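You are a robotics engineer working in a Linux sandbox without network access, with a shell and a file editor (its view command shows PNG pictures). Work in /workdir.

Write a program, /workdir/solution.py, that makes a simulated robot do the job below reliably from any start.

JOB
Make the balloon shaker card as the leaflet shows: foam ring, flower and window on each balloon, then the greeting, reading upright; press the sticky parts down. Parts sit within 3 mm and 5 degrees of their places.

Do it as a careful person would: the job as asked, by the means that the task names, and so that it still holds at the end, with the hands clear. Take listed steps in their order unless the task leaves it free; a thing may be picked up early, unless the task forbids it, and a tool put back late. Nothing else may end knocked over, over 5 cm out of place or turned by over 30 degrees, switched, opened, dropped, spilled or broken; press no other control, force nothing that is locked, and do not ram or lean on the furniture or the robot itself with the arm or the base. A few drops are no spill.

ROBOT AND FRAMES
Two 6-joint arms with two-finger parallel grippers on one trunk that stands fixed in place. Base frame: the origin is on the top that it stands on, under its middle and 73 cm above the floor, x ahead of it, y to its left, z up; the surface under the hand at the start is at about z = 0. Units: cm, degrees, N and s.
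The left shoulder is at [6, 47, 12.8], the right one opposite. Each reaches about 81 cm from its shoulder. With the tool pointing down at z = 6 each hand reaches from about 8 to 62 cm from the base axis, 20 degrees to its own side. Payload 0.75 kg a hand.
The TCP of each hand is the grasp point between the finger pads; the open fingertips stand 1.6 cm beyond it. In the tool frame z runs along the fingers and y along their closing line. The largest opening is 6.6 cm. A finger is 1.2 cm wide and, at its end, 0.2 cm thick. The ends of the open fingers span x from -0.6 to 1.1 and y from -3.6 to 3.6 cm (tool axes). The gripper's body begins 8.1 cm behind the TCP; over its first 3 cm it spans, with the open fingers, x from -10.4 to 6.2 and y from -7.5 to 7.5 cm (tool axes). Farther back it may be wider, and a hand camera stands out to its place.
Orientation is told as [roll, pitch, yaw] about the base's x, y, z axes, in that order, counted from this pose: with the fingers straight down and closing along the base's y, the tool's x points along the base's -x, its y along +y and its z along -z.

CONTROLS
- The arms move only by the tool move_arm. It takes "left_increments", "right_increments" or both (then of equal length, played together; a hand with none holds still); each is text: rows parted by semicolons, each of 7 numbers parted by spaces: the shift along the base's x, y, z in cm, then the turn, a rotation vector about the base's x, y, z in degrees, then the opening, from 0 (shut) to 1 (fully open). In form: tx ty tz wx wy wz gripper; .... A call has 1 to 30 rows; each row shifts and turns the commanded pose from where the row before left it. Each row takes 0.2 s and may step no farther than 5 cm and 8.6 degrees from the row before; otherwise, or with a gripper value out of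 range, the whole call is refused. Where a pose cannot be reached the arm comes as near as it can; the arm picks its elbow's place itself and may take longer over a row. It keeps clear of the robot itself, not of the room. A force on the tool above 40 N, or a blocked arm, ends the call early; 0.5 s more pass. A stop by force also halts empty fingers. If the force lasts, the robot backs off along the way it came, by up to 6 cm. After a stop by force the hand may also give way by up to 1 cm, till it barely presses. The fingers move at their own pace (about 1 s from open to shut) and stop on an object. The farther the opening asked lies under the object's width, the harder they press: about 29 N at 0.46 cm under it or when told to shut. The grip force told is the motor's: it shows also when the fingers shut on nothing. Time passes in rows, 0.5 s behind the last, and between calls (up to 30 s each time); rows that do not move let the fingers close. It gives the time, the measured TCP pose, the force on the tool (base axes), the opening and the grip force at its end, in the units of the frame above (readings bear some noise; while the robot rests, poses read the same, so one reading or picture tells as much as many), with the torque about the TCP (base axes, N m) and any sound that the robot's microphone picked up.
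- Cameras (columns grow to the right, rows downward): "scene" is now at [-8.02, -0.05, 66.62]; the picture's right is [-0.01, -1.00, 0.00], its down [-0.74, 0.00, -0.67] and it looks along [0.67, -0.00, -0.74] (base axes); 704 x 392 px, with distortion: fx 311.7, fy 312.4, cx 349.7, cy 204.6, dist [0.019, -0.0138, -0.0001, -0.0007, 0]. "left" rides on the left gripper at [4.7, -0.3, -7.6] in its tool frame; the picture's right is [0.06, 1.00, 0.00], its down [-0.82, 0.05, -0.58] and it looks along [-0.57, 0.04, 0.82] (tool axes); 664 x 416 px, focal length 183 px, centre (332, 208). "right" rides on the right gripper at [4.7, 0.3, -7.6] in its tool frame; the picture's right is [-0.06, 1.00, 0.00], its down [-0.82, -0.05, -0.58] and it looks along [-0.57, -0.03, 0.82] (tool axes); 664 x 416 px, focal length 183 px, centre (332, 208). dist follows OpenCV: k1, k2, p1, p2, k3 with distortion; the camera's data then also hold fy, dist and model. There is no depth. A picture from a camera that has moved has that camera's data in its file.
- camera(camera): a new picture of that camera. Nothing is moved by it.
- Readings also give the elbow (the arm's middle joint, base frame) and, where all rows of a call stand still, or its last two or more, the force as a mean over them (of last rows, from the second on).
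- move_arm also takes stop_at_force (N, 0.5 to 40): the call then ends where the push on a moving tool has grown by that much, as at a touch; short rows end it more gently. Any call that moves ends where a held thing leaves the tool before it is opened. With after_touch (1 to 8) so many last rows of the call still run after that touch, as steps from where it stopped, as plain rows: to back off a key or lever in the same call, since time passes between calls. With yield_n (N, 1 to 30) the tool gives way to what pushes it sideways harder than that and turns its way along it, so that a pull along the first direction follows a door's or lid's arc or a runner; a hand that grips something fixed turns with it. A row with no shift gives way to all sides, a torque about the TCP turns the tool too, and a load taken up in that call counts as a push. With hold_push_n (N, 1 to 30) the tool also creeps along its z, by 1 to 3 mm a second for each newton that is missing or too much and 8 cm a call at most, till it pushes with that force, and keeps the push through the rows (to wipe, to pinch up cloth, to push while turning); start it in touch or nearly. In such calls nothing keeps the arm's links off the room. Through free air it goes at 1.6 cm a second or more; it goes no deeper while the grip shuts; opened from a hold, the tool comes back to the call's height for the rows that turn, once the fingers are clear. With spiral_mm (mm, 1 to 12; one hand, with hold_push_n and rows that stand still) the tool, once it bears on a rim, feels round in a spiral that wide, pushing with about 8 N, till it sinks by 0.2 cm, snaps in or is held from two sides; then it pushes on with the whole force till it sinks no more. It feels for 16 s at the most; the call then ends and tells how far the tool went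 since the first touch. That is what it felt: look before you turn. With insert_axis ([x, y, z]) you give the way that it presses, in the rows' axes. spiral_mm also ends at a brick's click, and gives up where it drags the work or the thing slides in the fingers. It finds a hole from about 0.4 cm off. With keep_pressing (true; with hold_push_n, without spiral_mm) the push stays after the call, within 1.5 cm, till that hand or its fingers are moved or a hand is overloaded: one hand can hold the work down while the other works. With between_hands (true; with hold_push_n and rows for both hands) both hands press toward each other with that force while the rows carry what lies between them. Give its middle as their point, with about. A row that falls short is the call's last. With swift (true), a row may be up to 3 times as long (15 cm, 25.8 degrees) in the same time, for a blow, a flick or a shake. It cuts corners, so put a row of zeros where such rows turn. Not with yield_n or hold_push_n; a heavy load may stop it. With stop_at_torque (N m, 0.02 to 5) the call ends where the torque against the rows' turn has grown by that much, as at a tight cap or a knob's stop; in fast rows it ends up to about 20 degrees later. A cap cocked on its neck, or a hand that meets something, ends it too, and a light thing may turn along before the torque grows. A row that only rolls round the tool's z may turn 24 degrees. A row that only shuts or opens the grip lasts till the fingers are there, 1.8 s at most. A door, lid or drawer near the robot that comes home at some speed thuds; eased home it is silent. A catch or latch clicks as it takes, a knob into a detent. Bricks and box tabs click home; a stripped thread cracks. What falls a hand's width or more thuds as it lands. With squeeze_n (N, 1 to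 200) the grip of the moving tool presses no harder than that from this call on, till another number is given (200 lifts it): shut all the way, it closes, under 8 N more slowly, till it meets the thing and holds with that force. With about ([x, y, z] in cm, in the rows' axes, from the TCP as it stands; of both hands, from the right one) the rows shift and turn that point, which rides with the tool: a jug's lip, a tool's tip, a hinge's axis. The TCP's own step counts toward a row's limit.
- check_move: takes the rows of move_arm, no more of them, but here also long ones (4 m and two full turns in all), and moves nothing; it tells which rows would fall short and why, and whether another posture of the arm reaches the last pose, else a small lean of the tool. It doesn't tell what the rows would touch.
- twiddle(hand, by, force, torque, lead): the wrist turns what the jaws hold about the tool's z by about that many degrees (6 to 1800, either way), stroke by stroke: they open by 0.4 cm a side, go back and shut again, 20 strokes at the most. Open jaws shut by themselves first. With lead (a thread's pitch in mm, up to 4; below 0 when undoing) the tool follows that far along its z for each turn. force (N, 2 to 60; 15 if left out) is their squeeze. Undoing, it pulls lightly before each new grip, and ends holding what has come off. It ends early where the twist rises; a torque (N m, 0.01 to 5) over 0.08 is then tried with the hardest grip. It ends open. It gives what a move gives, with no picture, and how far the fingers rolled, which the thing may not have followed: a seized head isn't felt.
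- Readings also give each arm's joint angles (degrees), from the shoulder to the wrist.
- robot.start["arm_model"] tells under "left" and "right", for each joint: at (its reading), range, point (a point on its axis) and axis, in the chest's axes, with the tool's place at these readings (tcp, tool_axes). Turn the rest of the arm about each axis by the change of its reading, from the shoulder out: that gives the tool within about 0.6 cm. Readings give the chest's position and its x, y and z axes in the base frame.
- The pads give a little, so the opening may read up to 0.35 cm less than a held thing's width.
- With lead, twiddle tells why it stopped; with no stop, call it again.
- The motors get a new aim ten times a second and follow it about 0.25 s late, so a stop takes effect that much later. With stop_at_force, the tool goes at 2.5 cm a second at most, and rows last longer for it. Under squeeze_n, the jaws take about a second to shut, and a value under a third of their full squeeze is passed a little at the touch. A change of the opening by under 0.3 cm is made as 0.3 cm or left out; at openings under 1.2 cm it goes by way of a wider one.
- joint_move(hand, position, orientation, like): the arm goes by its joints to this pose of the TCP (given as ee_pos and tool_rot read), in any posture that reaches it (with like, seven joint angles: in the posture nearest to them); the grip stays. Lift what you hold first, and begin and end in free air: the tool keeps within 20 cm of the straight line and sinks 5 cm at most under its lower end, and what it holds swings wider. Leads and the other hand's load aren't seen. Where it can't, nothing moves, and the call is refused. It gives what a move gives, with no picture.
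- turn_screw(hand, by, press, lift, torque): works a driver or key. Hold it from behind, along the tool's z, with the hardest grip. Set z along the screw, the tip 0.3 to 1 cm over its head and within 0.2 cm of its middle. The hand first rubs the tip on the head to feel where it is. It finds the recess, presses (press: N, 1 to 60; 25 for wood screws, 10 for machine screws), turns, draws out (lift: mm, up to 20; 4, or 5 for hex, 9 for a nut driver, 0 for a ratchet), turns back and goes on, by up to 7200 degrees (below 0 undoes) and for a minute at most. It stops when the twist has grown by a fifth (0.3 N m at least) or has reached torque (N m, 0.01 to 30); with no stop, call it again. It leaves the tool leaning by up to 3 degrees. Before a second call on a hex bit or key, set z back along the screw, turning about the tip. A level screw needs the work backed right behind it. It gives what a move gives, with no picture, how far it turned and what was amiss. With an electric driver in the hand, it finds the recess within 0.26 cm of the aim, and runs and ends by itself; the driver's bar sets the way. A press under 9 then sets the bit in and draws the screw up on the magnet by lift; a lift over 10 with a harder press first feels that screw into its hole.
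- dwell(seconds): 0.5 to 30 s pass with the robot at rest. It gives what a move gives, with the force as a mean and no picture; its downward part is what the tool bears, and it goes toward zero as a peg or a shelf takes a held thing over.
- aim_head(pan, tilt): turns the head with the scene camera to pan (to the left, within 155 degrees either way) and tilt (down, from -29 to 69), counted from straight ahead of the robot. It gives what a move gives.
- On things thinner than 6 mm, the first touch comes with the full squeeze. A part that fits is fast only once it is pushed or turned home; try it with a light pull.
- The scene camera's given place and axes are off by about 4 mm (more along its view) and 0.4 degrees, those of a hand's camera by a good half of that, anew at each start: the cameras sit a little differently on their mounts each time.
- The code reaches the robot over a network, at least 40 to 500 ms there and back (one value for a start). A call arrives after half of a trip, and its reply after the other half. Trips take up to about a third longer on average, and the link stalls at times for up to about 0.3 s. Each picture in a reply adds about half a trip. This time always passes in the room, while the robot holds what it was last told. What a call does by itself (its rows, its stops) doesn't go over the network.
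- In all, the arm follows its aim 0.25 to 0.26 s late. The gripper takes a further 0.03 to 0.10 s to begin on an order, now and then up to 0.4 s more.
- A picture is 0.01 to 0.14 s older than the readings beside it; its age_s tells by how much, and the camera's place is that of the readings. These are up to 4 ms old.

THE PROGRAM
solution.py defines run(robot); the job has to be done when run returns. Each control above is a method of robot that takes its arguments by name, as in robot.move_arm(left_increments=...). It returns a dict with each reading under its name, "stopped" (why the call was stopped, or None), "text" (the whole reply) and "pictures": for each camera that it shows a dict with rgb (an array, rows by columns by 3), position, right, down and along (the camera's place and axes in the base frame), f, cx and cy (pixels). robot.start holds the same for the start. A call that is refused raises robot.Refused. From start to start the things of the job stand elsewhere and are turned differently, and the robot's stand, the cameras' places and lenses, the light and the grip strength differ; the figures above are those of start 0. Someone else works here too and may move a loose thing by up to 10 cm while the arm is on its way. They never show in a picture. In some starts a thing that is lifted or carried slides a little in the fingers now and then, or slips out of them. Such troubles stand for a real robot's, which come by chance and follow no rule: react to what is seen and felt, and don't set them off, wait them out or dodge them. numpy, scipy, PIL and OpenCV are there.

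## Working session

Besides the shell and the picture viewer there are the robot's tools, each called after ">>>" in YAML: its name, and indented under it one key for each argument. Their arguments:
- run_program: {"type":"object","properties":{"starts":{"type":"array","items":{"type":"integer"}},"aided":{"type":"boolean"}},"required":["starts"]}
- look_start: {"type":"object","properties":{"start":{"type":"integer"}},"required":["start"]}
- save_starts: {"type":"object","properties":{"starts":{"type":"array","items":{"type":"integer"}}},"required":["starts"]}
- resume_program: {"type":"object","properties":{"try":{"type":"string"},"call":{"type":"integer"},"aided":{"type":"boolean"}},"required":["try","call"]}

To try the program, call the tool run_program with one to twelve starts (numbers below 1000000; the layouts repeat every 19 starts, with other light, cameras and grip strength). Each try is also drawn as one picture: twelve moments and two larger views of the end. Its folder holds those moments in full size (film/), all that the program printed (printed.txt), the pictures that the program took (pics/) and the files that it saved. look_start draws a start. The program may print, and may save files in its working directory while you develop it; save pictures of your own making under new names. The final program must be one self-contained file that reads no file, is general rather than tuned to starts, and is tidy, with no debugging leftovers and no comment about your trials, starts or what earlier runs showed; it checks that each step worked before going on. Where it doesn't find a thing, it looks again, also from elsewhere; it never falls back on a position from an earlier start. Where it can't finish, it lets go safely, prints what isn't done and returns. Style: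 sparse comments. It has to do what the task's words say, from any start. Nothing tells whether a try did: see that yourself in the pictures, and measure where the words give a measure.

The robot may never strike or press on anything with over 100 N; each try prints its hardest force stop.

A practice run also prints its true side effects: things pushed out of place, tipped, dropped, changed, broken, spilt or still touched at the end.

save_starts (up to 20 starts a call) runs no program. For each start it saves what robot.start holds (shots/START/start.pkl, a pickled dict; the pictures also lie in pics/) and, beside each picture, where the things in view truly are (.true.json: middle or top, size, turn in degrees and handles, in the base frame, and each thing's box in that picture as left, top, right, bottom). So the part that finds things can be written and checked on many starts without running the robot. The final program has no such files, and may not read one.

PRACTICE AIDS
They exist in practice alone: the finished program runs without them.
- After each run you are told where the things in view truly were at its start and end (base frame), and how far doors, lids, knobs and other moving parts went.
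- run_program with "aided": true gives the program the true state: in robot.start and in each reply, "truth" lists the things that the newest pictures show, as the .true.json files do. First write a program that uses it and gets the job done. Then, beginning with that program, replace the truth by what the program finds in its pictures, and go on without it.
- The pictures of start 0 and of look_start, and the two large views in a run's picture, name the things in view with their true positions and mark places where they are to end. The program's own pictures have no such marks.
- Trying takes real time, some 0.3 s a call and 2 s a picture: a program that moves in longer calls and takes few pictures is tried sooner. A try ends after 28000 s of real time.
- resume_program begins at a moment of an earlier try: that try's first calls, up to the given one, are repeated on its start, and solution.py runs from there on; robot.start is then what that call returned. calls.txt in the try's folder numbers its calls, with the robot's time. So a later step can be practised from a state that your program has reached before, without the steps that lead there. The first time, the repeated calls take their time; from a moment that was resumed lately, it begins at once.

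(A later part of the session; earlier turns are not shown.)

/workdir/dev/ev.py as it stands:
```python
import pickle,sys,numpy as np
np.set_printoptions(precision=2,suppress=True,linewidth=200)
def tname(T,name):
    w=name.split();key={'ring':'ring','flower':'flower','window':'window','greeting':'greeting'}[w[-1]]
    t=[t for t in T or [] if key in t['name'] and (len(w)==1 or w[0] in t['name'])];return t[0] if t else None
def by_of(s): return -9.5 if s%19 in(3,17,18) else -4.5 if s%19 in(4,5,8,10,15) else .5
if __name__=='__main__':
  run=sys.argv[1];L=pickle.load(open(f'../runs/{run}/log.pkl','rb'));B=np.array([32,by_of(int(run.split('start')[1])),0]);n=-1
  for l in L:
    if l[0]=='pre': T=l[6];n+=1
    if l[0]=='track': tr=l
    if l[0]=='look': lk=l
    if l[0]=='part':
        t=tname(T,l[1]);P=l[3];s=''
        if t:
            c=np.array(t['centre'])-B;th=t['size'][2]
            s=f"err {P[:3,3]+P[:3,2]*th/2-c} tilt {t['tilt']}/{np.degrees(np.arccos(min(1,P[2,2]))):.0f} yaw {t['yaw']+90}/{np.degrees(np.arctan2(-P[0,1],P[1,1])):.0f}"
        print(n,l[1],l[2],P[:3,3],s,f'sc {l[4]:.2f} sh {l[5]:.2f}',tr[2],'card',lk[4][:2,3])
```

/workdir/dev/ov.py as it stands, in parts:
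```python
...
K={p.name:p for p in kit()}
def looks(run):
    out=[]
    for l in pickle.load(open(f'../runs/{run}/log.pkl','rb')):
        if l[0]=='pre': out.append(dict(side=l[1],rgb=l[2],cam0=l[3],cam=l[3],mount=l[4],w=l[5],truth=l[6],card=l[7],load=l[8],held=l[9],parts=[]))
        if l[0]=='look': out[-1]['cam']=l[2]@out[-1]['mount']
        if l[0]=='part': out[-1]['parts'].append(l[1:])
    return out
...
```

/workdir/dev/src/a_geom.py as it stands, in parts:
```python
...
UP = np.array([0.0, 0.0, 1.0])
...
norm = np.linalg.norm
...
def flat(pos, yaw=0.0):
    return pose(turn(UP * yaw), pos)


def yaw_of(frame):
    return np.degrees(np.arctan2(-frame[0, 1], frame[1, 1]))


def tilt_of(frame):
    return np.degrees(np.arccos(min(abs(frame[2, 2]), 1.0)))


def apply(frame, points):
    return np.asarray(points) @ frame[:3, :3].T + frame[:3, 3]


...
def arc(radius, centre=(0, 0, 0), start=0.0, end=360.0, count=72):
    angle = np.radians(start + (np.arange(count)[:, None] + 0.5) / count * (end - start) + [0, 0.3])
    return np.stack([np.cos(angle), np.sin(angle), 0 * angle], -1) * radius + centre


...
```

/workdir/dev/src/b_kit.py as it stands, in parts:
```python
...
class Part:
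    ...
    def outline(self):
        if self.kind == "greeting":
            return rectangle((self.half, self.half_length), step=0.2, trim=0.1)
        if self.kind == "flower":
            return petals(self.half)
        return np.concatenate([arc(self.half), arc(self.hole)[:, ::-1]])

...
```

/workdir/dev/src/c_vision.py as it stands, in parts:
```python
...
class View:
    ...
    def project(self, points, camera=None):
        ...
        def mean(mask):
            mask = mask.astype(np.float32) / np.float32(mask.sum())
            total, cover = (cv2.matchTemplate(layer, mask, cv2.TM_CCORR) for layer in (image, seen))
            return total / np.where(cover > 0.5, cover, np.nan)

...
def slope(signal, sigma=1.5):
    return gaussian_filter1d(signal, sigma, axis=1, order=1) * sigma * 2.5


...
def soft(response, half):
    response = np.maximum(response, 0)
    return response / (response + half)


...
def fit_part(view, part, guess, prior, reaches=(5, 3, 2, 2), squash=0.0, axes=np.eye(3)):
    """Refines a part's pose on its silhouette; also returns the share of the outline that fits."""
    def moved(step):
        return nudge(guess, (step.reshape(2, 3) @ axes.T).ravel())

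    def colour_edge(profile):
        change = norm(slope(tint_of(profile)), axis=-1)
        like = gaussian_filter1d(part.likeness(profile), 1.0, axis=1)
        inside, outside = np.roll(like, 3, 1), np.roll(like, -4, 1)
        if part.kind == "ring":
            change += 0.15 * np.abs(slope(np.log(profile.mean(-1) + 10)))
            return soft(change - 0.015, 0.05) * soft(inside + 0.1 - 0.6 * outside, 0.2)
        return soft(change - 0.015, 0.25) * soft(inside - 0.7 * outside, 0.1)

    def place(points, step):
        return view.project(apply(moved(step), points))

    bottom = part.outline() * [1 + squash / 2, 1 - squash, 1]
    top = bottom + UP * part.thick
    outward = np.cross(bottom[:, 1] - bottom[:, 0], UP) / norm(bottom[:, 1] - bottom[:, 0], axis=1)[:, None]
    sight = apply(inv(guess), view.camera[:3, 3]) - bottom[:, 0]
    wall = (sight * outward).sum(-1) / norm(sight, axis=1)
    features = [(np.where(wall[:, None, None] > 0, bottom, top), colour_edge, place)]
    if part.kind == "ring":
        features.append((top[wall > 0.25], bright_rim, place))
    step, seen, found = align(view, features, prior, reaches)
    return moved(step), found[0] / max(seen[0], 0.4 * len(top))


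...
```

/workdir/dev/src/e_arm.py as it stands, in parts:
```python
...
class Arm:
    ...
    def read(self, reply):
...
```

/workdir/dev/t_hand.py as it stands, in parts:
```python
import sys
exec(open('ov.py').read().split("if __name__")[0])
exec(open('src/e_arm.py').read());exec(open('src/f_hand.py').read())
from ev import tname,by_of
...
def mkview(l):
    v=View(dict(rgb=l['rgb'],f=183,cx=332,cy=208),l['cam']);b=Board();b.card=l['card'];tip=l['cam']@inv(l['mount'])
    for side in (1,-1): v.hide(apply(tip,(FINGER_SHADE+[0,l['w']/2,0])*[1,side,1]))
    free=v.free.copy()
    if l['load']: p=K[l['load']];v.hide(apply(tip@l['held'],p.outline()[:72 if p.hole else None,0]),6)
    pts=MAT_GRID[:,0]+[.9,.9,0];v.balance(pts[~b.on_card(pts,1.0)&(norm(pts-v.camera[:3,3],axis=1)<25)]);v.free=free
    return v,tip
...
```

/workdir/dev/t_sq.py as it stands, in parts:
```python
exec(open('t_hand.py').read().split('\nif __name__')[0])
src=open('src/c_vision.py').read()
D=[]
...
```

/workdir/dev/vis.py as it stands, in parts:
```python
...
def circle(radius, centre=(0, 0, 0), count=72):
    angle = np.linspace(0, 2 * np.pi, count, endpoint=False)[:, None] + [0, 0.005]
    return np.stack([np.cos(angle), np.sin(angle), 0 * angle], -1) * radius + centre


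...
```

>>> run_program:
  starts: [6,7]
  aided: true

```text
start 6: the program ran to its end; ended at 358 s after 166 calls; force stops 0; side effects: none; picture: runs/018_start6/film.png
truly, at the start (base frame, cm): large sticky foam ring middle [33.5, 15.5, 2.9], turned -90.0 degrees; gold flower charm middle [25.5, 31.0, 2.8], turned -90.0 degrees; pink balloon window middle [33.5, -23.0, 2.7], turned -90.0 degrees; medium sticky foam ring middle [25.5, -14.5, 2.9], turned -90.0 degrees; purple flower charm middle [33.5, -30.0, 2.8], turned -90.0 degrees; teal balloon window middle [33.5, 24.0, 2.7], turned -90.0 degrees; small sticky foam ring middle [25.5, 23.0, 2.9], turned -90.0 degrees; red flower charm middle [33.5, 31.0, 2.8], turned -90.0 degrees; orange balloon window middle [33.5, -14.5, 2.7], turned -90.0 degrees; blue greeting strip middle [25.5, -25.7, 2.8], turned -90.0 degrees; printed balloon card middle [29.2, 0.5, 1.8], turned -90.0 degrees; shaker card board middle [32.0, 0.5, 1.4], turned -90.0 degrees; shaker card leaflet middle [60.3, -2.6, 13.3], turned -92.0 degrees; yellow t-shirt middle [33.5, 51.6, 2.8], its own corners (two of the hem, then the upper outer ends) [[39.8, 49.8, 0.2], [36.9, 58.5, 0.2], [33.9, 61.2, 0.1], [37.9, 43.4, 0.1]], the middle of its top edge [23.5, 53.7, 0.2], 21% lying open
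truly, at the end (base frame, cm): large sticky foam ring middle [31.2, 5.8, 2.1], turned -90.0 degrees; gold flower charm middle [31.1, 5.8, 2.0], turned -90.0 degrees; pink balloon window middle [33.5, -23.0, 2.7], turned -90.0 degrees; medium sticky foam ring middle [32.2, -0.3, 2.1], turned -90.0 degrees; purple flower charm middle [33.5, -30.0, 2.8], turned -90.0 degrees; teal balloon window middle [33.5, 24.0, 2.7], turned -90.0 degrees; small sticky foam ring middle [30.7, -5.3, 2.1], turned -90.0 degrees; red flower charm middle [33.5, 31.0, 2.8], turned -90.0 degrees; orange balloon window middle [33.5, -14.5, 2.7], turned -90.0 degrees; blue greeting strip middle [25.5, -25.7, 2.8], turned -90.0 degrees; printed balloon card middle [29.2, 0.5, 1.8], turned -90.0 degrees; shaker card board middle [32.0, 0.5, 1.4], turned -90.0 degrees; shaker card leaflet middle [60.3, -2.6, 13.3], turned -92.0 degrees
Traceback (most recent call last):
  File "solution.py", line 1039, in run
    real_run(robot)
    ~~~~~~~~^^^^^^^
  File "solution.py", line 1025, in run
    Job(robot).run()
    ~~~~~~~~~~~~~~^^
  File "solution.py", line 1018, in run
    self.place(part, *self.pick(part))
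    ~~~~~~~~~~^^^^^^^^^^^^^^^^^^^^^^^^
  File "solution.py", line 981, in place
    self.locate(hand.look(), part, 0.6)
    ~~~~~~~~~~~^^^^^^^^^^^^^^^^^^^^^^^^
  File "solution.py", line 928, in locate
    raise Trouble(f"the {part.name} is not where it was")
<run_path>.Trouble: the gold flower is not where it was

start 7: the program ran to its end; ended at 961 s after 386 calls; force stops 0; side effects: none; picture: runs/018_start7/film.png
truly, at the start (base frame, cm): large sticky foam ring middle [33.5, 15.5, 2.9], turned -90.0 degrees; gold flower charm middle [25.5, 31.0, 2.8], turned -90.0 degrees; pink balloon window middle [33.5, -23.0, 2.7], turned -90.0 degrees; medium sticky foam ring middle [25.5, -14.5, 2.9], turned -90.0 degrees; purple flower charm middle [33.5, -30.0, 2.8], turned -90.0 degrees; teal balloon window middle [33.5, 24.0, 2.7], turned -90.0 degrees; small sticky foam ring middle [25.5, 23.0, 2.9], turned -90.0 degrees; red flower charm middle [33.5, 31.0, 2.8], turned -90.0 degrees; orange balloon window middle [33.5, -14.5, 2.7], turned -90.0 degrees; blue greeting strip middle [25.5, -25.7, 2.8], turned -90.0 degrees; printed balloon card middle [29.2, 0.5, 1.8], turned -90.0 degrees; shaker card board middle [32.0, 0.5, 1.4], turned -90.0 degrees; shaker card leaflet middle [59.3, 6.3, 13.3], turned -91.0 degrees
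truly, at the end (base frame, cm): gold flower charm middle [31.1, 5.9, 2.0], turned -90.0 degrees; pink balloon window middle [31.1, 5.8, 2.4], turned -89.0 degrees; medium sticky foam ring middle [32.2, -0.1, 2.1], turned -90.0 degrees; purple flower charm middle [32.1, -0.2, 2.0], turned -91.0 degrees; teal balloon window middle [32.2, -0.3, 2.4], turned -94.0 degrees; orange balloon window middle [30.7, -5.4, 2.4], turned -90.0 degrees; blue greeting strip middle [24.7, 0.5, 2.0], turned -90.0 degrees; yellow t-shirt middle [33.5, 51.6, 2.8], its own corners (two of the hem, then the upper outer ends) [[39.8, 49.8, 0.2], [36.9, 58.5, 0.2], [33.9, 61.2, 0.1], [37.9, 43.4, 0.1]], the middle of its top edge [23.5, 53.7, 0.2], 21% lying open
```

```bash
cd /workdir/dev; python ev.py 018_start7 | tail -n +24; grep -v "survey\|settle" ../runs/018_start7/say.txt;  python ev.py 018_start6 | tail -n 7
```

```text
25 small ring lie [-1.26 -5.76  1.8 ] err [ 0.04  0.04 -0.05] tilt 0/0 yaw 0.0/-0 sc 0.42 sh 0.48 [192  15  65] card [-2.77 -0.03]
26 gold flower lie [-6.44 30.41  2.6 ] err [ 0.06 -0.09 -0.05] tilt 0/0 yaw 0.0/-0 sc 0.73 sh 0.36 [265  72  93] card [-2.77 -0.03]
27 gold flower lie [-6.59 30.56  2.6 ] err [-0.09  0.06 -0.05] tilt 0/0 yaw 0.0/0 sc 0.73 sh 0.36 [205  66  90] card [-2.77 -0.03]
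28 gold flower held [-6.59 30.4   5.92] err [ 0.11 -0.01 -0.03] tilt 0/7 yaw 0.0/-0 sc 0.00 sh 0.56 [210  65  77] card [-2.77 -0.03]
29 gold flower held [-0.88  5.31  5.18] err [ 0.03 -0.11 -0.17] tilt 1/9 yaw 0.0/0 sc 0.00 sh 0.60 [235  41 122] card [-2.82 -0.03]
30 gold flower held [-0.84  5.15  2.38] err [ 0.07 -0.17 -0.17] tilt 1/7 yaw 0.0/-0 sc 0.00 sh 0.69 [142  37 114] card [-2.83 -0.04]
31 gold flower lie [-0.9   5.27  1.8 ] err [ 0.   -0.13 -0.05] tilt 0/0 yaw 0.0/-0 sc 0.73 sh 0.35 [208  44 115] card [-2.83  0.03]
32 purple flower lie [  1.51 -30.51   2.6 ] err [ 0.01 -0.01 -0.05] tilt 0/0 yaw 0.0/-0 sc 0.72 sh 0.94 [390  58   1] card [-2.83  0.03]
33 purple flower lie [  1.51 -30.52   2.6 ] err [ 0.01 -0.02 -0.05] tilt 0/0 yaw 0.0/1 sc 0.72 sh 0.74 [319  39   0] card [-2.83  0.03]
34 purple flower held [  1.46 -30.43   5.94] err [-0.03  0.08 -0.01] tilt 0/1 yaw 0.0/2 sc 0.00 sh 0.68 [346  51   0] card [-2.83  0.03]
35 purple flower held [ 0.24 -1.36  5.35] err [-0.05  0.06 -0.1 ] tilt 2/8 yaw 0.0/2 sc 0.00 sh 0.75 [220  33 101] card [-2.85  0.04]
36 purple flower held [ 0.23 -0.5   2.64] err [ 0.04  0.11 -0.11] tilt 1/3 yaw -2.0/-2 sc 0.00 sh 0.83 [136  37  80] card [-2.85  0.04]
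37 purple flower lie [ 0.09 -0.72  1.8 ] err [-0.01  0.08 -0.05] tilt 0/0 yaw -1.0/-1 sc 0.75 sh 0.56 [190  41  93] card [-2.85 -0.02]
38 red flower lie [ 1.52 30.45  2.6 ] err [ 0.02 -0.05 -0.05] tilt 0/0 yaw 0.0/-0 sc 0.74 sh 0.56 [340  43   0] card [-2.85 -0.02]
39 red flower lie [ 1.55 30.47  2.6 ] err [ 0.05 -0.03 -0.05] tilt 0/0 yaw 0.0/-1 sc 0.74 sh 0.42 [240  46   0] card [-2.85 -0.02]
40 red flower held [ 1.52 30.54  5.97] err [ 0.03 -0.07 -0.08] tilt 0/4 yaw 0.0/-1 sc 0.00 sh 0.86 [301  42   0] card [-2.85 -0.02]
41 red flower held [-1.68 -5.86  5.09] err [ 0.03 -0.08 -0.16] tilt 1/8 yaw 1.0/-1 sc 0.00 sh 0.56 [176  31  72] card [-2.83 -0.04]
42 red flower held [-1.32 -5.95  2.62] err [ 0.08 -0.07 -0.14] tilt 1/8 yaw 2.0/0 sc 0.00 sh 0.73 [123  26  68] card [-2.83 -0.05]
43 red flower lie [-1.31 -5.81  1.8 ] err [-0.01 -0.11 -0.05] tilt 0/0 yaw 2.0/2 sc 0.74 sh 0.51 [164  38  76] card [-2.81 -0.06]
44 pink window lie [  1.47 -23.51   2.6 ] err [-0.03 -0.01 -0.05] tilt 0/0 yaw 0.0/-0 sc 0.74 sh 0.67 [375  59  74] card [-2.81 -0.06]
45 pink window lie [  1.51 -23.52   2.6 ] err [ 0.01 -0.02 -0.05] tilt 0/0 yaw 0.0/-0 sc 0.74 sh 0.65 [282  46  73] card [-2.81 -0.06]
46 pink window held [  1.7  -23.43   6.16] err [ 0.   -0.03  0.01] tilt 1/1 yaw 1.0/67 sc 0.00 sh 0.80 [334  59  70] card [-2.81 -0.06]
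47 pink window held [-0.69  4.81  5.39] err [ 0.01  0.01 -0.07] tilt 2/1 yaw 2.0/69 sc 0.00 sh 0.87 [236  61  59] card [-2.81 -0.04]
48 pink window held [-0.72  5.24  2.53] err [-0.02  0.04 -0.02] tilt 0/1 yaw 1.0/67 sc 0.00 sh 0.82 [140  47  64] card [-2.81 -0.01]
49 pink window lie [-0.83  5.18  2.3 ] err [-0.03 -0.02 -0.05] tilt 0/0 yaw 1.0/0 sc 0.68 sh 0.98 [230  61  92] card [-2.8  0. ]
50 pink window lie [-0.85  5.17  2.3 ] err [-0.05 -0.03 -0.05] tilt 0/0 yaw 1.0/-0 sc 0.72 sh 0.85 [182  16 132] card [-2.8  -0.03]
51 pink window lie [-0.87  5.22  2.3 ] err [ 0.03 -0.08 -0.05] tilt 0/0 yaw 1.0/-0 sc 0.72 sh 0.90 [210  22  78] card [-2.8   0.03]
52 teal window lie [ 1.46 23.52  2.6 ] err [-0.04  0.02 -0.05] tilt 0/0 yaw 0.0/-0 sc 0.75 sh 0.54 [388  45  77] card [-2.8   0.03]
53 teal window lie [ 1.46 23.52  2.6 ] err [-0.04  0.02 -0.05] tilt 0/0 yaw 0.0/-0 sc 0.75 sh 0.54 [296  20  68] card [-2.8   0.03]
54 teal window held [ 1.41 23.67  5.92] err [ 0.01  0.07 -0.03] tilt 0/1 yaw 0.0/-68 sc 0.00 sh 0.61 [342  49  61] card [-2.8   0.03]
55 teal window held [-0.02 -0.62  5.97] err [-0.12  0.08  0.02] tilt 1/3 yaw -3.0/-67 sc 0.00 sh 0.58 [259  50  88] card [-2.84  0.  ]
56 teal window held [ 0.15 -0.83  2.9 ] err [-0.05 -0.04  0.05] tilt 0/2 yaw -4.0/-68 sc 0.00 sh 0.65 [161  48  87] card [-2.84 -0.01]
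57 teal window lie [ 0.16 -0.84  2.3 ] err [-0.04 -0.04 -0.05] tilt 0/0 yaw -4.0/-0 sc 0.73 sh 0.72 [238  49 106] card [-2.84 -0.02]
58 teal window lie [ 0.15 -0.81  2.3 ] err [-0.05 -0.01 -0.05] tilt 0/0 yaw -4.0/0 sc 0.72 sh 0.83 [162  16  87] card [-2.84  0.01]
59 teal window lie [ 0.18 -0.88  2.3 ] err [-0.02 -0.08 -0.05] tilt 0/0 yaw -4.0/0 sc 0.74 sh 0.78 [178  17  75] card [-2.82 -0.04]
60 orange window lie [  1.5  -15.03   2.6 ] err [ 0.   -0.03 -0.05] tilt 0/0 yaw 0.0/-0 sc 0.65 sh 0.69 [410  42  83] card [-2.82 -0.04]
61 orange window lie [  1.49 -15.03   2.6 ] err [-0.01 -0.03 -0.05] tilt 0/0 yaw 0.0/0 sc 0.66 sh 0.69 [304  43  70] card [-2.81 -0.02]
62 orange window held [  1.54 -14.93   6.1 ] err [0.04 0.07 0.05] tilt 0/0 yaw 0.0/68 sc 0.00 sh 0.54 [357  45  71] card [-2.81 -0.02]
63 orange window held [-1.21 -6.06  5.99] err [-0.01 -0.06  0.04] tilt 1/1 yaw 1.0/68 sc 0.00 sh 0.55 [281  45 124] card [-2.83 -0.04]
64 orange window held [-1.25 -5.77  2.76] err [ 0.05 -0.07  0.01] tilt 1/0 yaw 0.0/67 sc 0.00 sh 0.81 [167  14 109] card [-2.84 -0.04]
65 orange window lie [-1.31 -5.98  2.3 ] err [-0.01 -0.08 -0.05] tilt 0/0 yaw 0.0/-0 sc 0.70 sh 0.78 [251  46 124] card [-2.83 -0.03]
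66 orange window lie [-1.31 -5.98  2.3 ] err [-0.01 -0.08 -0.05] tilt 0/0 yaw 0.0/-0 sc 0.68 sh 0.77 [181  15  90] card [-2.83 -0.03]
67 orange window lie [-1.3  -5.99  2.3 ] err [-0.   -0.09 -0.05] tilt 0/0 yaw 0.0/-0 sc 0.71 sh 0.81 [188  15  65] card [-2.81 -0.04]
68 greeting lie [ -6.48 -26.23   2.6 ] err [ 0.02 -0.03 -0.05] tilt 0/0 yaw 0.0/0 sc 0.73 sh 0.99 [331  34  99] card [-2.81 -0.04]
69 greeting lie [ -6.47 -26.23   2.6 ] err [ 0.03 -0.03 -0.05] tilt 0/0 yaw 0.0/-0 sc 0.71 sh 0.96 [262  12 101] card [-2.81 -0.04]
70 greeting held [ -6.46 -26.27   5.91] err [ 0.04  0.03 -0.04] tilt 0/0 yaw 0.0/1 sc 0.00 sh 0.83 [245  16  90] card [-2.81 -0.04]
71 greeting held [-7.1  -0.56  5.19] err [-0.    0.04 -0.16] tilt 2/1 yaw 1.0/1 sc 0.00 sh 0.89 [162  13  74] card [-2.83 -0.04]
72 greeting held [-7.14 -0.    2.55] err [-0.04 -0.01 -0.1 ] tilt 1/1 yaw 0.0/-0 sc 0.00 sh 0.83 [101   4  63] card [-2.82 -0.04]
73 greeting lie [-7.26 -0.01  1.8 ] err [ 0.04 -0.01 -0.05] tilt 0/0 yaw 0.0/-0 sc 0.71 sh 1.00 [154   9  77] card [-2.82 -0.04]
74 greeting lie [-7.2  -0.04  1.8 ] err [ 0.1  -0.04 -0.05] tilt 0/0 yaw 0.0/0 sc 0.70 sh 0.56 [223  77 110] card [-2.83 -0.03]
75 greeting lie [-7.21  0.06  1.8 ] err [ 0.09  0.06 -0.05] tilt 0/0 yaw 0.0/0 sc 0.70 sh 0.64 [213  58  83] card [-2.84 -0.01]
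plan large ring left -67.50 0
closed 5.28
down [-0.03 -0.06  0.    0.13 -0.03  0.06] 0.21
PLACED large ring 0.07 0.00
PRESS large ring [ 1.41 -3.3  19.1 ] [ 0.    0.08 -0.14  0.1  -0.1   0.  ] [ 0.04 -0.01 -0.04]
PRESS large ring [ 4.13 -7.85 21.02] [-0.05  0.1  -0.18  0.   -0.   -0.1 ] [0.04 0.04 0.01]
plan medium ring right 67.50 0
closed 4.52
down [-0.03 -0.02  0.   -0.1  -0.18  0.21] 0.03
PLACED medium ring 0.11 0.00
PRESS medium ring [ 2.71 -4.73 18.76] [-0.    0.16 -0.18  0.3  -0.2   0.  ] [-0.01  0.11 -0.02]
PRESS medium ring [-2.34  3.79 17.81] [0.02 0.01 0.   0.   0.   0.  ] [-0.09 -0.12 -0.02]
plan small ring left -67.50 8
closed 3.76
down [-0.04 -0.13  0.   -0.41 -0.13 -0.01] 0.04
PLACED small ring 0.09 0.00
PRESS small ring [ 1.53  2.1  22.13] [-0.11 -0.1  -0.09  0.09  0.2  -0.1 ] [-0.01 -0.02 -0.08]
PRESS small ring [ 4.56  8.19 21.78] [-0.05 -0.01 -0.04  0.21 -0.    0.1 ] [-0.1  -0.05 -0.04]
plan gold flower left -67.50 0
closed 3.12
down [ 0.06 -0.02  0.    0.09 -0.11  0.17] 0.14
PLACED gold flower 0.08 0.47
plan purple flower right 67.50 0
closed 2.43
down [-0.01 -0.05  0.    0.02  0.26  0.12] -0.06
PLACED purple flower 0.04 1.32
plan red flower left -67.50 8
closed 1.75
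down [-0.02 -0.06  0.   -0.09 -0.09 -0.47] 0.15
PLACED red flower 0.05 1.88
plan pink window right 67.50 8
closed 5.74
down [ 0.03  0.05  0.    0.05 -0.1  -0.14] 0.12
PLACED pink window 0.13 0.00
PRESS pink window [ 4.39 -6.69 19.65] [-0.05  0.1  -0.3   0.2   0.2   0.  ] [-0.03  0.01 -0.04]
PRESS pink window [ 2.33 -2.18 19.35] [-0.04  0.04 -0.11  0.1   0.1   0.1 ] [-0.04  0.01 -0.03]
plan teal window left -67.50 0
closed 4.94
down [-0.04  0.03  0.    0.02 -0.05  0.11] 0.14
PLACED teal window 0.15 0.00
PRESS teal window [ 8.09 14.64 22.29] [-0.01 -0.05 -0.05 -0.   -0.1  -0.  ] [-0.06 -0.06 -0.06]
PRESS teal window [ 5.27  8.42 20.5 ] [-0.01  0.04 -0.2   0.    0.1   0.  ] [-0.03  0.07 -0.04]
plan orange window right 67.50 0
closed 4.14
down [-0.08  0.13  0.    0.19  0.26  0.08] 0.03
PLACED orange window 0.15 0.00
PRESS orange window [ 4.02  7.91 21.54] [-0.02 -0.09 -0.19 -0.19  0.    0.11] [-0.07 -0.01 -0.08]
PRESS orange window [ 6.81 10.81 23.45] [-0.02  0.   -0.03  0.    0.    0.  ] [-0.05  0.11 -0.05]
plan greeting right 90 0
upright True
closed 1.79
down [ 0.01  0.01  0.   -0.01 -0.23  0.12] 0.04
PLACED greeting 0.05 0.03
PRESS greeting [ 3.7  -9.57 23.56] [ 0.02  0.01 -0.01  0.   -0.1   0.  ] [ 0.03 -0.04  0.02]
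PRESS greeting [ 1.8  -4.96 20.68] [ 0.    0.09 -0.12  0.1   0.2  -0.  ] [-0.    0.05 -0.01]
25 small ring lie [-1.26 -5.73  1.8 ] err [ 0.04 -0.03 -0.05] tilt 0/0 yaw 0.0/-0 sc 0.45 sh 0.60 [189  15  71] card [-2.8  0. ]
26 gold flower lie [-6.43 30.41  2.6 ] err [ 0.07 -0.09 -0.05] tilt 0/0 yaw 0.0/0 sc 0.73 sh 0.35 [264  68  95] card [-2.8  0. ]
27 gold flower lie [-6.59 30.56  2.6 ] err [-0.09  0.06 -0.05] tilt 0/0 yaw 0.0/0 sc 0.73 sh 0.33 [197  63  90] card [-2.8  0. ]
28 gold flower held [-6.5  30.48  6.  ] err [ 0.11 -0.04 -0.05] tilt 1/6 yaw 0.0/0 sc 0.00 sh 0.42 [225  57  78] card [-2.8  0. ]
29 gold flower held [-0.82  5.58  5.  ] err [ 0.08 -0.04 -0.06] tilt 1/9 yaw 0.0/1 sc 0.00 sh 0.59 [238  41 122] card [-2.83 -0.03]
30 gold flower held [-0.85  5.1   2.37] err [ 0.06 -0.12 -0.08] tilt 1/7 yaw -1.0/-0 sc 0.00 sh 0.61 [126  34 111] card [-2.84 -0.03]
31 gold flower lie [-0.98  5.42  1.8 ] err [-0.08  0.12 -0.05] tilt 0/0 yaw 0.0/-0 sc 0.73 sh 0.29 [207  35 124] card [-2.84 -0.03]
```

View /workdir/runs/018_start7/film.png

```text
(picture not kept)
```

```bash
cd /workdir/dev; sed -i 's/sq=min(l\[.w.\]\/2\/p.half,1) if kind==.held. and p.kind==.ring. else 1/sq=1/' ov.py; python ov.py 018_start7 27 30 31 33 39 42 53 56 58
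```

```text
(no output)
```

View /tmp/m.png

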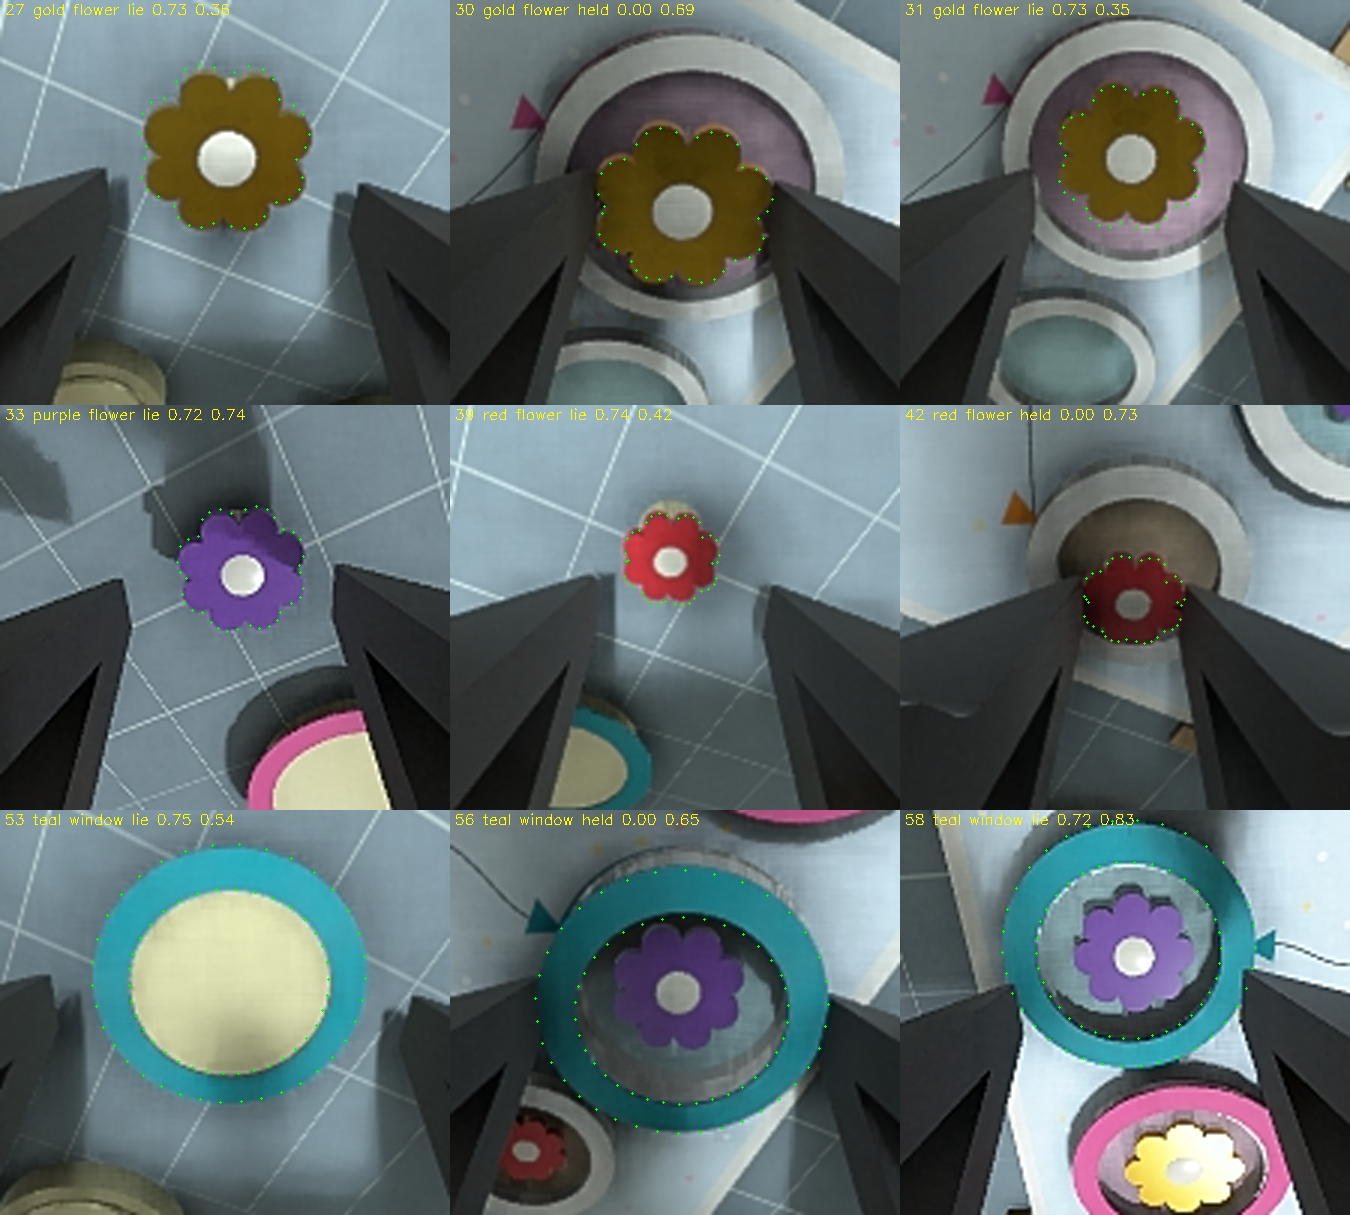

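```bash
cd /workdir/dev; cat > t_fl.py <<'E'
exec(open('t_hand.py').read().split('\nif __name__')[0])
src=open('src/c_vision.py').read();geo=open('src/a_geom.py').read()
D=[]
for run in sys.argv[1:]:
  B=np.array([32,by_of(int(run.split('start')[1])),0])
  for i,l in enumerate(looks(run)):
    for name,kind,P,sc,sh in l['parts']:
        if 'flower' in name: 
            t=tname(l['truth'],name);c=np.array(t['centre'])-B
            if kind=='lie': c[2]-=.05
            D.append((l,K[name],*mkview(l),c,kind,P,t['tilt']))
print(t)
for z0,z1,dr,pr in [(0,.3,0,.3),(0,.2,0,.3),(0,.15,0,.3),(.1,.3,0,.3),(.05,.25,0,.3),(.1,.2,0,.3),(0,.2,-.03,.3),(0,.2,0,.27),(0,.2,0,.33),(0,.1,0,.3),(0,.3,-.05,.3),(0,.3,-.03,.3)]:
    exec(src.replace('top = bottom + UP * part.thick',f'top = bottom + UP * {z1}; bottom = bottom + UP*{z0}'))
    def petals(radius):
        radius+=dr
        petal = arc(pr * radius, ((1-pr) * radius, 0, 0), -70, 70, 9)
        return np.concatenate([apply(flat((0, 0, 0), angle), petal) for angle in range(0, 360, 45)])
    R={'lie':[],'held':[]}
    for l,p,v,tip,c,kind,P,tl in D:
        ax=flat((0,0,0),yaw_of(tip))[:3,:3]
        if kind=='held': F,share=fit_part(v,p,tip@l['held'],[.3,.1,.15,1.5,5,5],(8,5,3,2,2),0,ax)
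        else: F,share=fit_part(v,p,P,[.3,.3,.01,.01,.01,5])
        R[kind].append([*(ax.T@(F[:3,3]+F[:3,2]*.15-c)),share,tilt_of(F)-tl])
    print(z0,z1,dr,pr,*[f'{k} {np.mean(r,0)} {np.std(r,0)[:4]}' for k,r in R.items()])
E
python t_fl.py 018_start6 018_start7
```

```text
{'name': 'red flower charm', 'centre': [30.7, -5.2, 2.0], 'size': [1.8, 1.8, 0.3], 'yaw': -88.0, 'tilt': 0, 'foot_top_z': [1.8, 2.1]}
0 0.3 0 0.3 lie [ 0.02 -0.01 -0.    0.48  0.  ] [0.09 0.03 0.   0.18] held [ 0.09  0.03 -0.1   0.66  5.45] [0.04 0.04 0.05 0.11]
0 0.2 0 0.3 lie [ 0.03 -0.01 -0.    0.63  0.  ] [0.06 0.04 0.   0.27] held [ 0.11  0.02 -0.08  0.78  3.88] [0.04 0.03 0.05 0.08]
0 0.15 0 0.3 lie [ 0.04 -0.01 -0.    0.67  0.  ] [0.05 0.04 0.   0.29] held [ 0.11  0.02 -0.07  0.79  2.98] [0.04 0.03 0.05 0.09]
0.1 0.3 0 0.3 lie [-0.01 -0.01 -0.    0.53  0.  ] [0.07 0.05 0.   0.22] held [ 0.06  0.03 -0.09  0.72  4.55] [0.04 0.04 0.05 0.09]
0.05 0.25 0 0.3 lie [ 0.01 -0.01 -0.    0.58  0.  ] [0.07 0.04 0.   0.25] held [ 0.08  0.02 -0.09  0.76  4.26] [0.04 0.04 0.05 0.06]
0.1 0.2 0 0.3 lie [ 0.02 -0.01 -0.    0.67  0.  ] [0.03 0.05 0.   0.29] held [ 0.07  0.02 -0.07  0.77  2.85] [0.04 0.04 0.05 0.09]
0 0.2 -0.03 0.3 lie [ 0.04 -0.   -0.    0.69  0.  ] [0.04 0.03 0.   0.25] held [ 0.09  0.01 -0.06  0.81  2.65] [0.04 0.04 0.05 0.1 ]
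0 0.2 0 0.27 lie [ 0.03 -0.01 -0.    0.67  0.  ] [0.06 0.04 0.   0.28] held [ 0.1   0.01 -0.08  0.86  3.26] [0.04 0.04 0.05 0.07]
0 0.2 0 0.33 lie [ 0.03 -0.01 -0.    0.53  0.  ] [0.08 0.04 0.   0.22] held [ 0.11  0.03 -0.08  0.61  4.17] [0.05 0.04 0.05 0.1 ]
0 0.1 0 0.3 lie [ 0.06 -0.01 -0.    0.67  0.  ] [0.03 0.05 0.   0.27] held [ 0.12  0.01 -0.05  0.81  2.43] [0.04 0.04 0.05 0.09]
0 0.3 -0.05 0.3 lie [-0.    0.   -0.    0.69  0.  ] [0.06 0.03 0.   0.23] held [ 0.06  0.01 -0.08  0.76  3.21] [0.04 0.04 0.05 0.1 ]
0 0.3 -0.03 0.3 lie [ 0.   -0.   -0.    0.66  0.  ] [0.07 0.04 0.   0.26] held [ 0.08  0.02 -0.09  0.76  4.27] [0.04 0.04 0.05 0.07]
```

```bash
cd /workdir/dev; cat > t_fl2.py <<'E'
exec(open('t_hand.py').read().split('\nif __name__')[0])
L=looks('018_start7');ims=[]
for i,name,c in ((27,'gold flower',(-6.5,30.5)),(33,'purple flower',(1.5,-30.5)),(39,'red flower',(1.5,30.5))):
    l=L[i];v,tip=mkview(l);p=K[name];n=440;h=p.half*1.25
    x,y=np.meshgrid(np.linspace(h,-h,n),np.linspace(h,-h,n),indexing='ij');P=np.stack([x+c[0],y+c[1],0*x+2.8],-1)
    uv=v.project(P).astype(np.float32);im=cv2.remap(l['rgb'],uv,None,cv2.INTER_CUBIC)
    im=(255*(im/255)**.7).astype(np.uint8)
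    for q in p.outline()[:,0]: cv2.circle(im,(int(round((h-q[1])/2/h*(n-1))),int(round((h-q[0])/2/h*(n-1)))),1,(0,255,0),-1)
    d=v.camera[:2,3]-c;d/=norm(d);cv2.line(im,(n//2,n//2),(int(n//2-d[1]*60),int(n//2-d[0]*60)),(0,0,255),1)
    print(v.camera[:3,3]-[*c,2.8]);ims.append(im)
cv2.imwrite('/tmp/m.png',np.hstack(ims)[...,::-1])
E
python t_fl2.py
```

```text
[-1.98  3.69  9.62]
[-1.79 -4.    9.88]
[-2.28  4.75  8.98]
```

View /tmp/m.png

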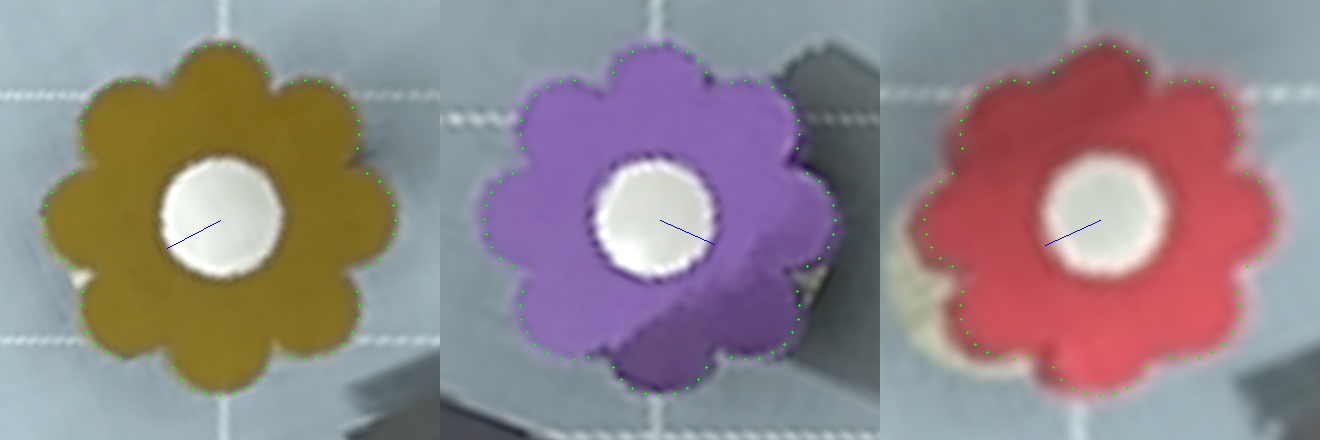

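```bash
cd /workdir/dev; cat > t_fl3.py <<'E'
exec(open('t_hand.py').read().split('\nif __name__')[0])
src=open('src/c_vision.py').read()
D=[]
for run in sys.argv[1:]:
  B=np.array([32,by_of(int(run.split('start')[1])),0])
  for i,l in enumerate(looks(run)):
    for name,kind,P,sc,sh in l['parts']:
        if 'ring' not in name: 
            t=tname(l['truth'],name)
            if not t: continue
            c=np.array(t['centre'])-B
            if kind=='lie': c[2]-=.05
            D.append((l,K[name],*mkview(l),c,kind,P,t['tilt']))
old='return soft(change - 0.015, 0.25) * soft(inside - 0.7 * outside, 0.1)'
G='gaussian_filter1d(profile.mean(-1), 6, axis=1)'
for tag,new in (('A',old),('B',f'return soft(norm(slope(profile-profile.mean(-1,keepdims=True)),axis=-1)/({G}+10)-.015,.2)* soft(inside - 0.7 * outside, 0.1)'),
 ('C',f'return soft(norm(slope(profile),axis=-1)/({G}+10)-.015,.5)* soft(inside - 0.7 * outside, 0.1)'),
 ('D',f'return soft(norm(slope(profile-.7*profile.mean(-1,keepdims=True)),axis=-1)/({G}+10)-.015,.3)* soft(inside - 0.7 * outside, 0.1)'),
 ('E',f'return soft(norm(slope(profile-.7*profile.mean(-1,keepdims=True)),axis=-1)/({G}+10)-.015,.3)* soft(inside - 0.7 * outside, 0.03)'),
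 ):
  for z0,z1 in((.17,.17),(.1,.22)):
    exec(src.replace('top = bottom + UP * part.thick',f'top = bottom + UP * ({z1} if part.kind=="flower" else part.thick); bottom = bottom + UP*({z0} if part.kind=="flower" else 0)').replace(old,new))
    R={}
    for l,p,v,tip,c,kind,P,tl in D:
        if p.kind!='flower' and z0!=.17: continue
        ax=flat((0,0,0),yaw_of(tip))[:3,:3]
        if kind=='held': F,share=fit_part(v,p,tip@l['held'],[.3,.1,.15,1.5,5,5 if p.period else .01],(8,5,3,2,2),0,ax)
        else: F,share=fit_part(v,p,P,[.3,.3,.01,.01,.01,5])
        R.setdefault((p.kind,kind),[]).append([*(ax.T@(F[:3,3]+F[:3,2]*p.thick/2-c)),share,tilt_of(F)-tl])
    for k,r in R.items(): print(tag,z0,z1,k,np.mean(r,0),np.std(r,0)[:3],np.min(r,0)[3].round(2))
E
python t_fl3.py 018_start6 018_start7 | sort -k4,5 -s
```

```text
A 0.17 0.17 ('flower', 'held') [ 0.05  0.01 -0.05  0.75  2.19] [0.04 0.04 0.06] 0.51
A 0.1 0.22 ('flower', 'held') [ 0.07  0.02 -0.07  0.77  3.08] [0.04 0.04 0.05] 0.66
B 0.17 0.17 ('flower', 'held') [ 0.06  0.01 -0.04  0.65  2.3 ] [0.07 0.04 0.06] 0.38
B 0.1 0.22 ('flower', 'held') [ 0.03  0.01 -0.04  0.73  1.59] [0.03 0.04 0.05] 0.44
C 0.17 0.17 ('flower', 'held') [ 0.05  0.01 -0.02  0.8   1.2 ] [0.06 0.04 0.06] 0.37
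C 0.1 0.22 ('flower', 'held') [ 0.05  0.01 -0.04  0.84  1.38] [0.05 0.04 0.05] 0.52
D 0.17 0.17 ('flower', 'held') [ 0.05  0.01 -0.03  0.78  1.3 ] [0.06 0.04 0.06] 0.43
D 0.1 0.22 ('flower', 'held') [ 0.05  0.01 -0.04  0.84  1.53] [0.05 0.04 0.05] 0.62
E 0.17 0.17 ('flower', 'held') [ 0.05  0.01 -0.02  0.79  1.4 ] [0.07 0.04 0.06] 0.43
E 0.1 0.22 ('flower', 'held') [ 0.04  0.01 -0.04  0.84  1.29] [0.05 0.04 0.05] 0.56
A 0.17 0.17 ('flower', 'lie') [ 0.02 -0.02 -0.    0.67  0.  ] [0.02 0.06 0.  ] 0.42
A 0.1 0.22 ('flower', 'lie') [ 0.01 -0.01 -0.    0.65  0.  ] [0.05 0.05 0.  ] 0.33
B 0.17 0.17 ('flower', 'lie') [ 0.02  0.01 -0.    0.77  0.  ] [0.02 0.05 0.  ] 0.49
B 0.1 0.22 ('flower', 'lie') [ 0.02  0.01 -0.    0.7   0.  ] [0.04 0.05 0.  ] 0.35
C 0.17 0.17 ('flower', 'lie') [ 0.03  0.   -0.    0.92  0.  ] [0.03 0.03 0.  ] 0.78
C 0.1 0.22 ('flower', 'lie') [ 0.02  0.   -0.    0.86  0.  ] [0.02 0.04 0.  ] 0.61
D 0.17 0.17 ('flower', 'lie') [ 0.02 -0.   -0.    0.86  0.  ] [0.02 0.04 0.  ] 0.61
D 0.1 0.22 ('flower', 'lie') [ 0.03 -0.01 -0.    0.76  0.  ] [0.02 0.04 0.  ] 0.47
E 0.17 0.17 ('flower', 'lie') [ 0.02  0.   -0.    0.94  0.  ] [0.02 0.04 0.  ] 0.71
E 0.1 0.22 ('flower', 'lie') [ 0.03 -0.   -0.    0.81  0.  ] [0.02 0.04 0.  ] 0.53
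A 0.17 0.17 ('greeting', 'held') [ 0.02  0.   -0.09  0.85 -0.22] [0.02 0.03 0.05] 0.83
B 0.17 0.17 ('greeting', 'held') [ 0.03  0.   -0.09  0.89 -0.23] [0.   0.03 0.05] 0.88
C 0.17 0.17 ('greeting', 'held') [ 0.01  0.   -0.07  0.86 -0.04] [0.03 0.03 0.04] 0.82
D 0.17 0.17 ('greeting', 'held') [ 0.03  0.   -0.08  0.88 -0.24] [0.   0.03 0.04] 0.83
E 0.17 0.17 ('greeting', 'held') [ 0.01  0.   -0.07  0.88 -0.08] [0.03 0.03 0.04] 0.85
A 0.17 0.17 ('greeting', 'lie') [ 0.02 -0.01  0.    0.83  0.  ] [0.06 0.03 0.  ] 0.55
B 0.17 0.17 ('greeting', 'lie') [ 0.03 -0.01 -0.    0.87  0.  ] [0.06 0.02 0.  ] 0.59
C 0.17 0.17 ('greeting', 'lie') [ 0.01 -0.01 -0.    0.89  0.  ] [0.04 0.02 0.  ] 0.72
D 0.17 0.17 ('greeting', 'lie') [ 0.02 -0.01 -0.    0.95  0.  ] [0.05 0.02 0.  ] 0.88
E 0.17 0.17 ('greeting', 'lie') [ 0.02 -0.01 -0.    0.96  0.  ] [0.04 0.02 0.  ] 0.88
A 0.17 0.17 ('window', 'held') [-0.02 -0.02  0.02  0.69  0.6 ] [0.05 0.04 0.04] 0.54
B 0.17 0.17 ('window', 'held') [-0.02 -0.01  0.03  0.71  0.47] [0.04 0.04 0.04] 0.49
C 0.17 0.17 ('window', 'held') [-0.03 -0.01  0.02  0.8   0.35] [0.03 0.04 0.04] 0.67
D 0.17 0.17 ('window', 'held') [-0.02 -0.01  0.03  0.8   0.19] [0.03 0.05 0.05] 0.59
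E 0.17 0.17 ('window', 'held') [-0.02 -0.01  0.03  0.82  0.25] [0.03 0.05 0.05] 0.63
A 0.17 0.17 ('window', 'lie') [-0.02 -0.02  0.01  0.75  0.  ] [0.03 0.04 0.  ] 0.53
B 0.17 0.17 ('window', 'lie') [-0.   -0.01  0.01  0.86  0.  ] [0.02 0.03 0.  ] 0.7
C 0.17 0.17 ('window', 'lie') [-0.   -0.01  0.01  0.88  0.  ] [0.02 0.03 0.  ] 0.73
D 0.17 0.17 ('window', 'lie') [-0.   -0.01  0.01  0.91  0.  ] [0.02 0.03 0.  ] 0.79
E 0.17 0.17 ('window', 'lie') [-0.   -0.01  0.01  0.91  0.  ] [0.02 0.03 0.  ] 0.79
```

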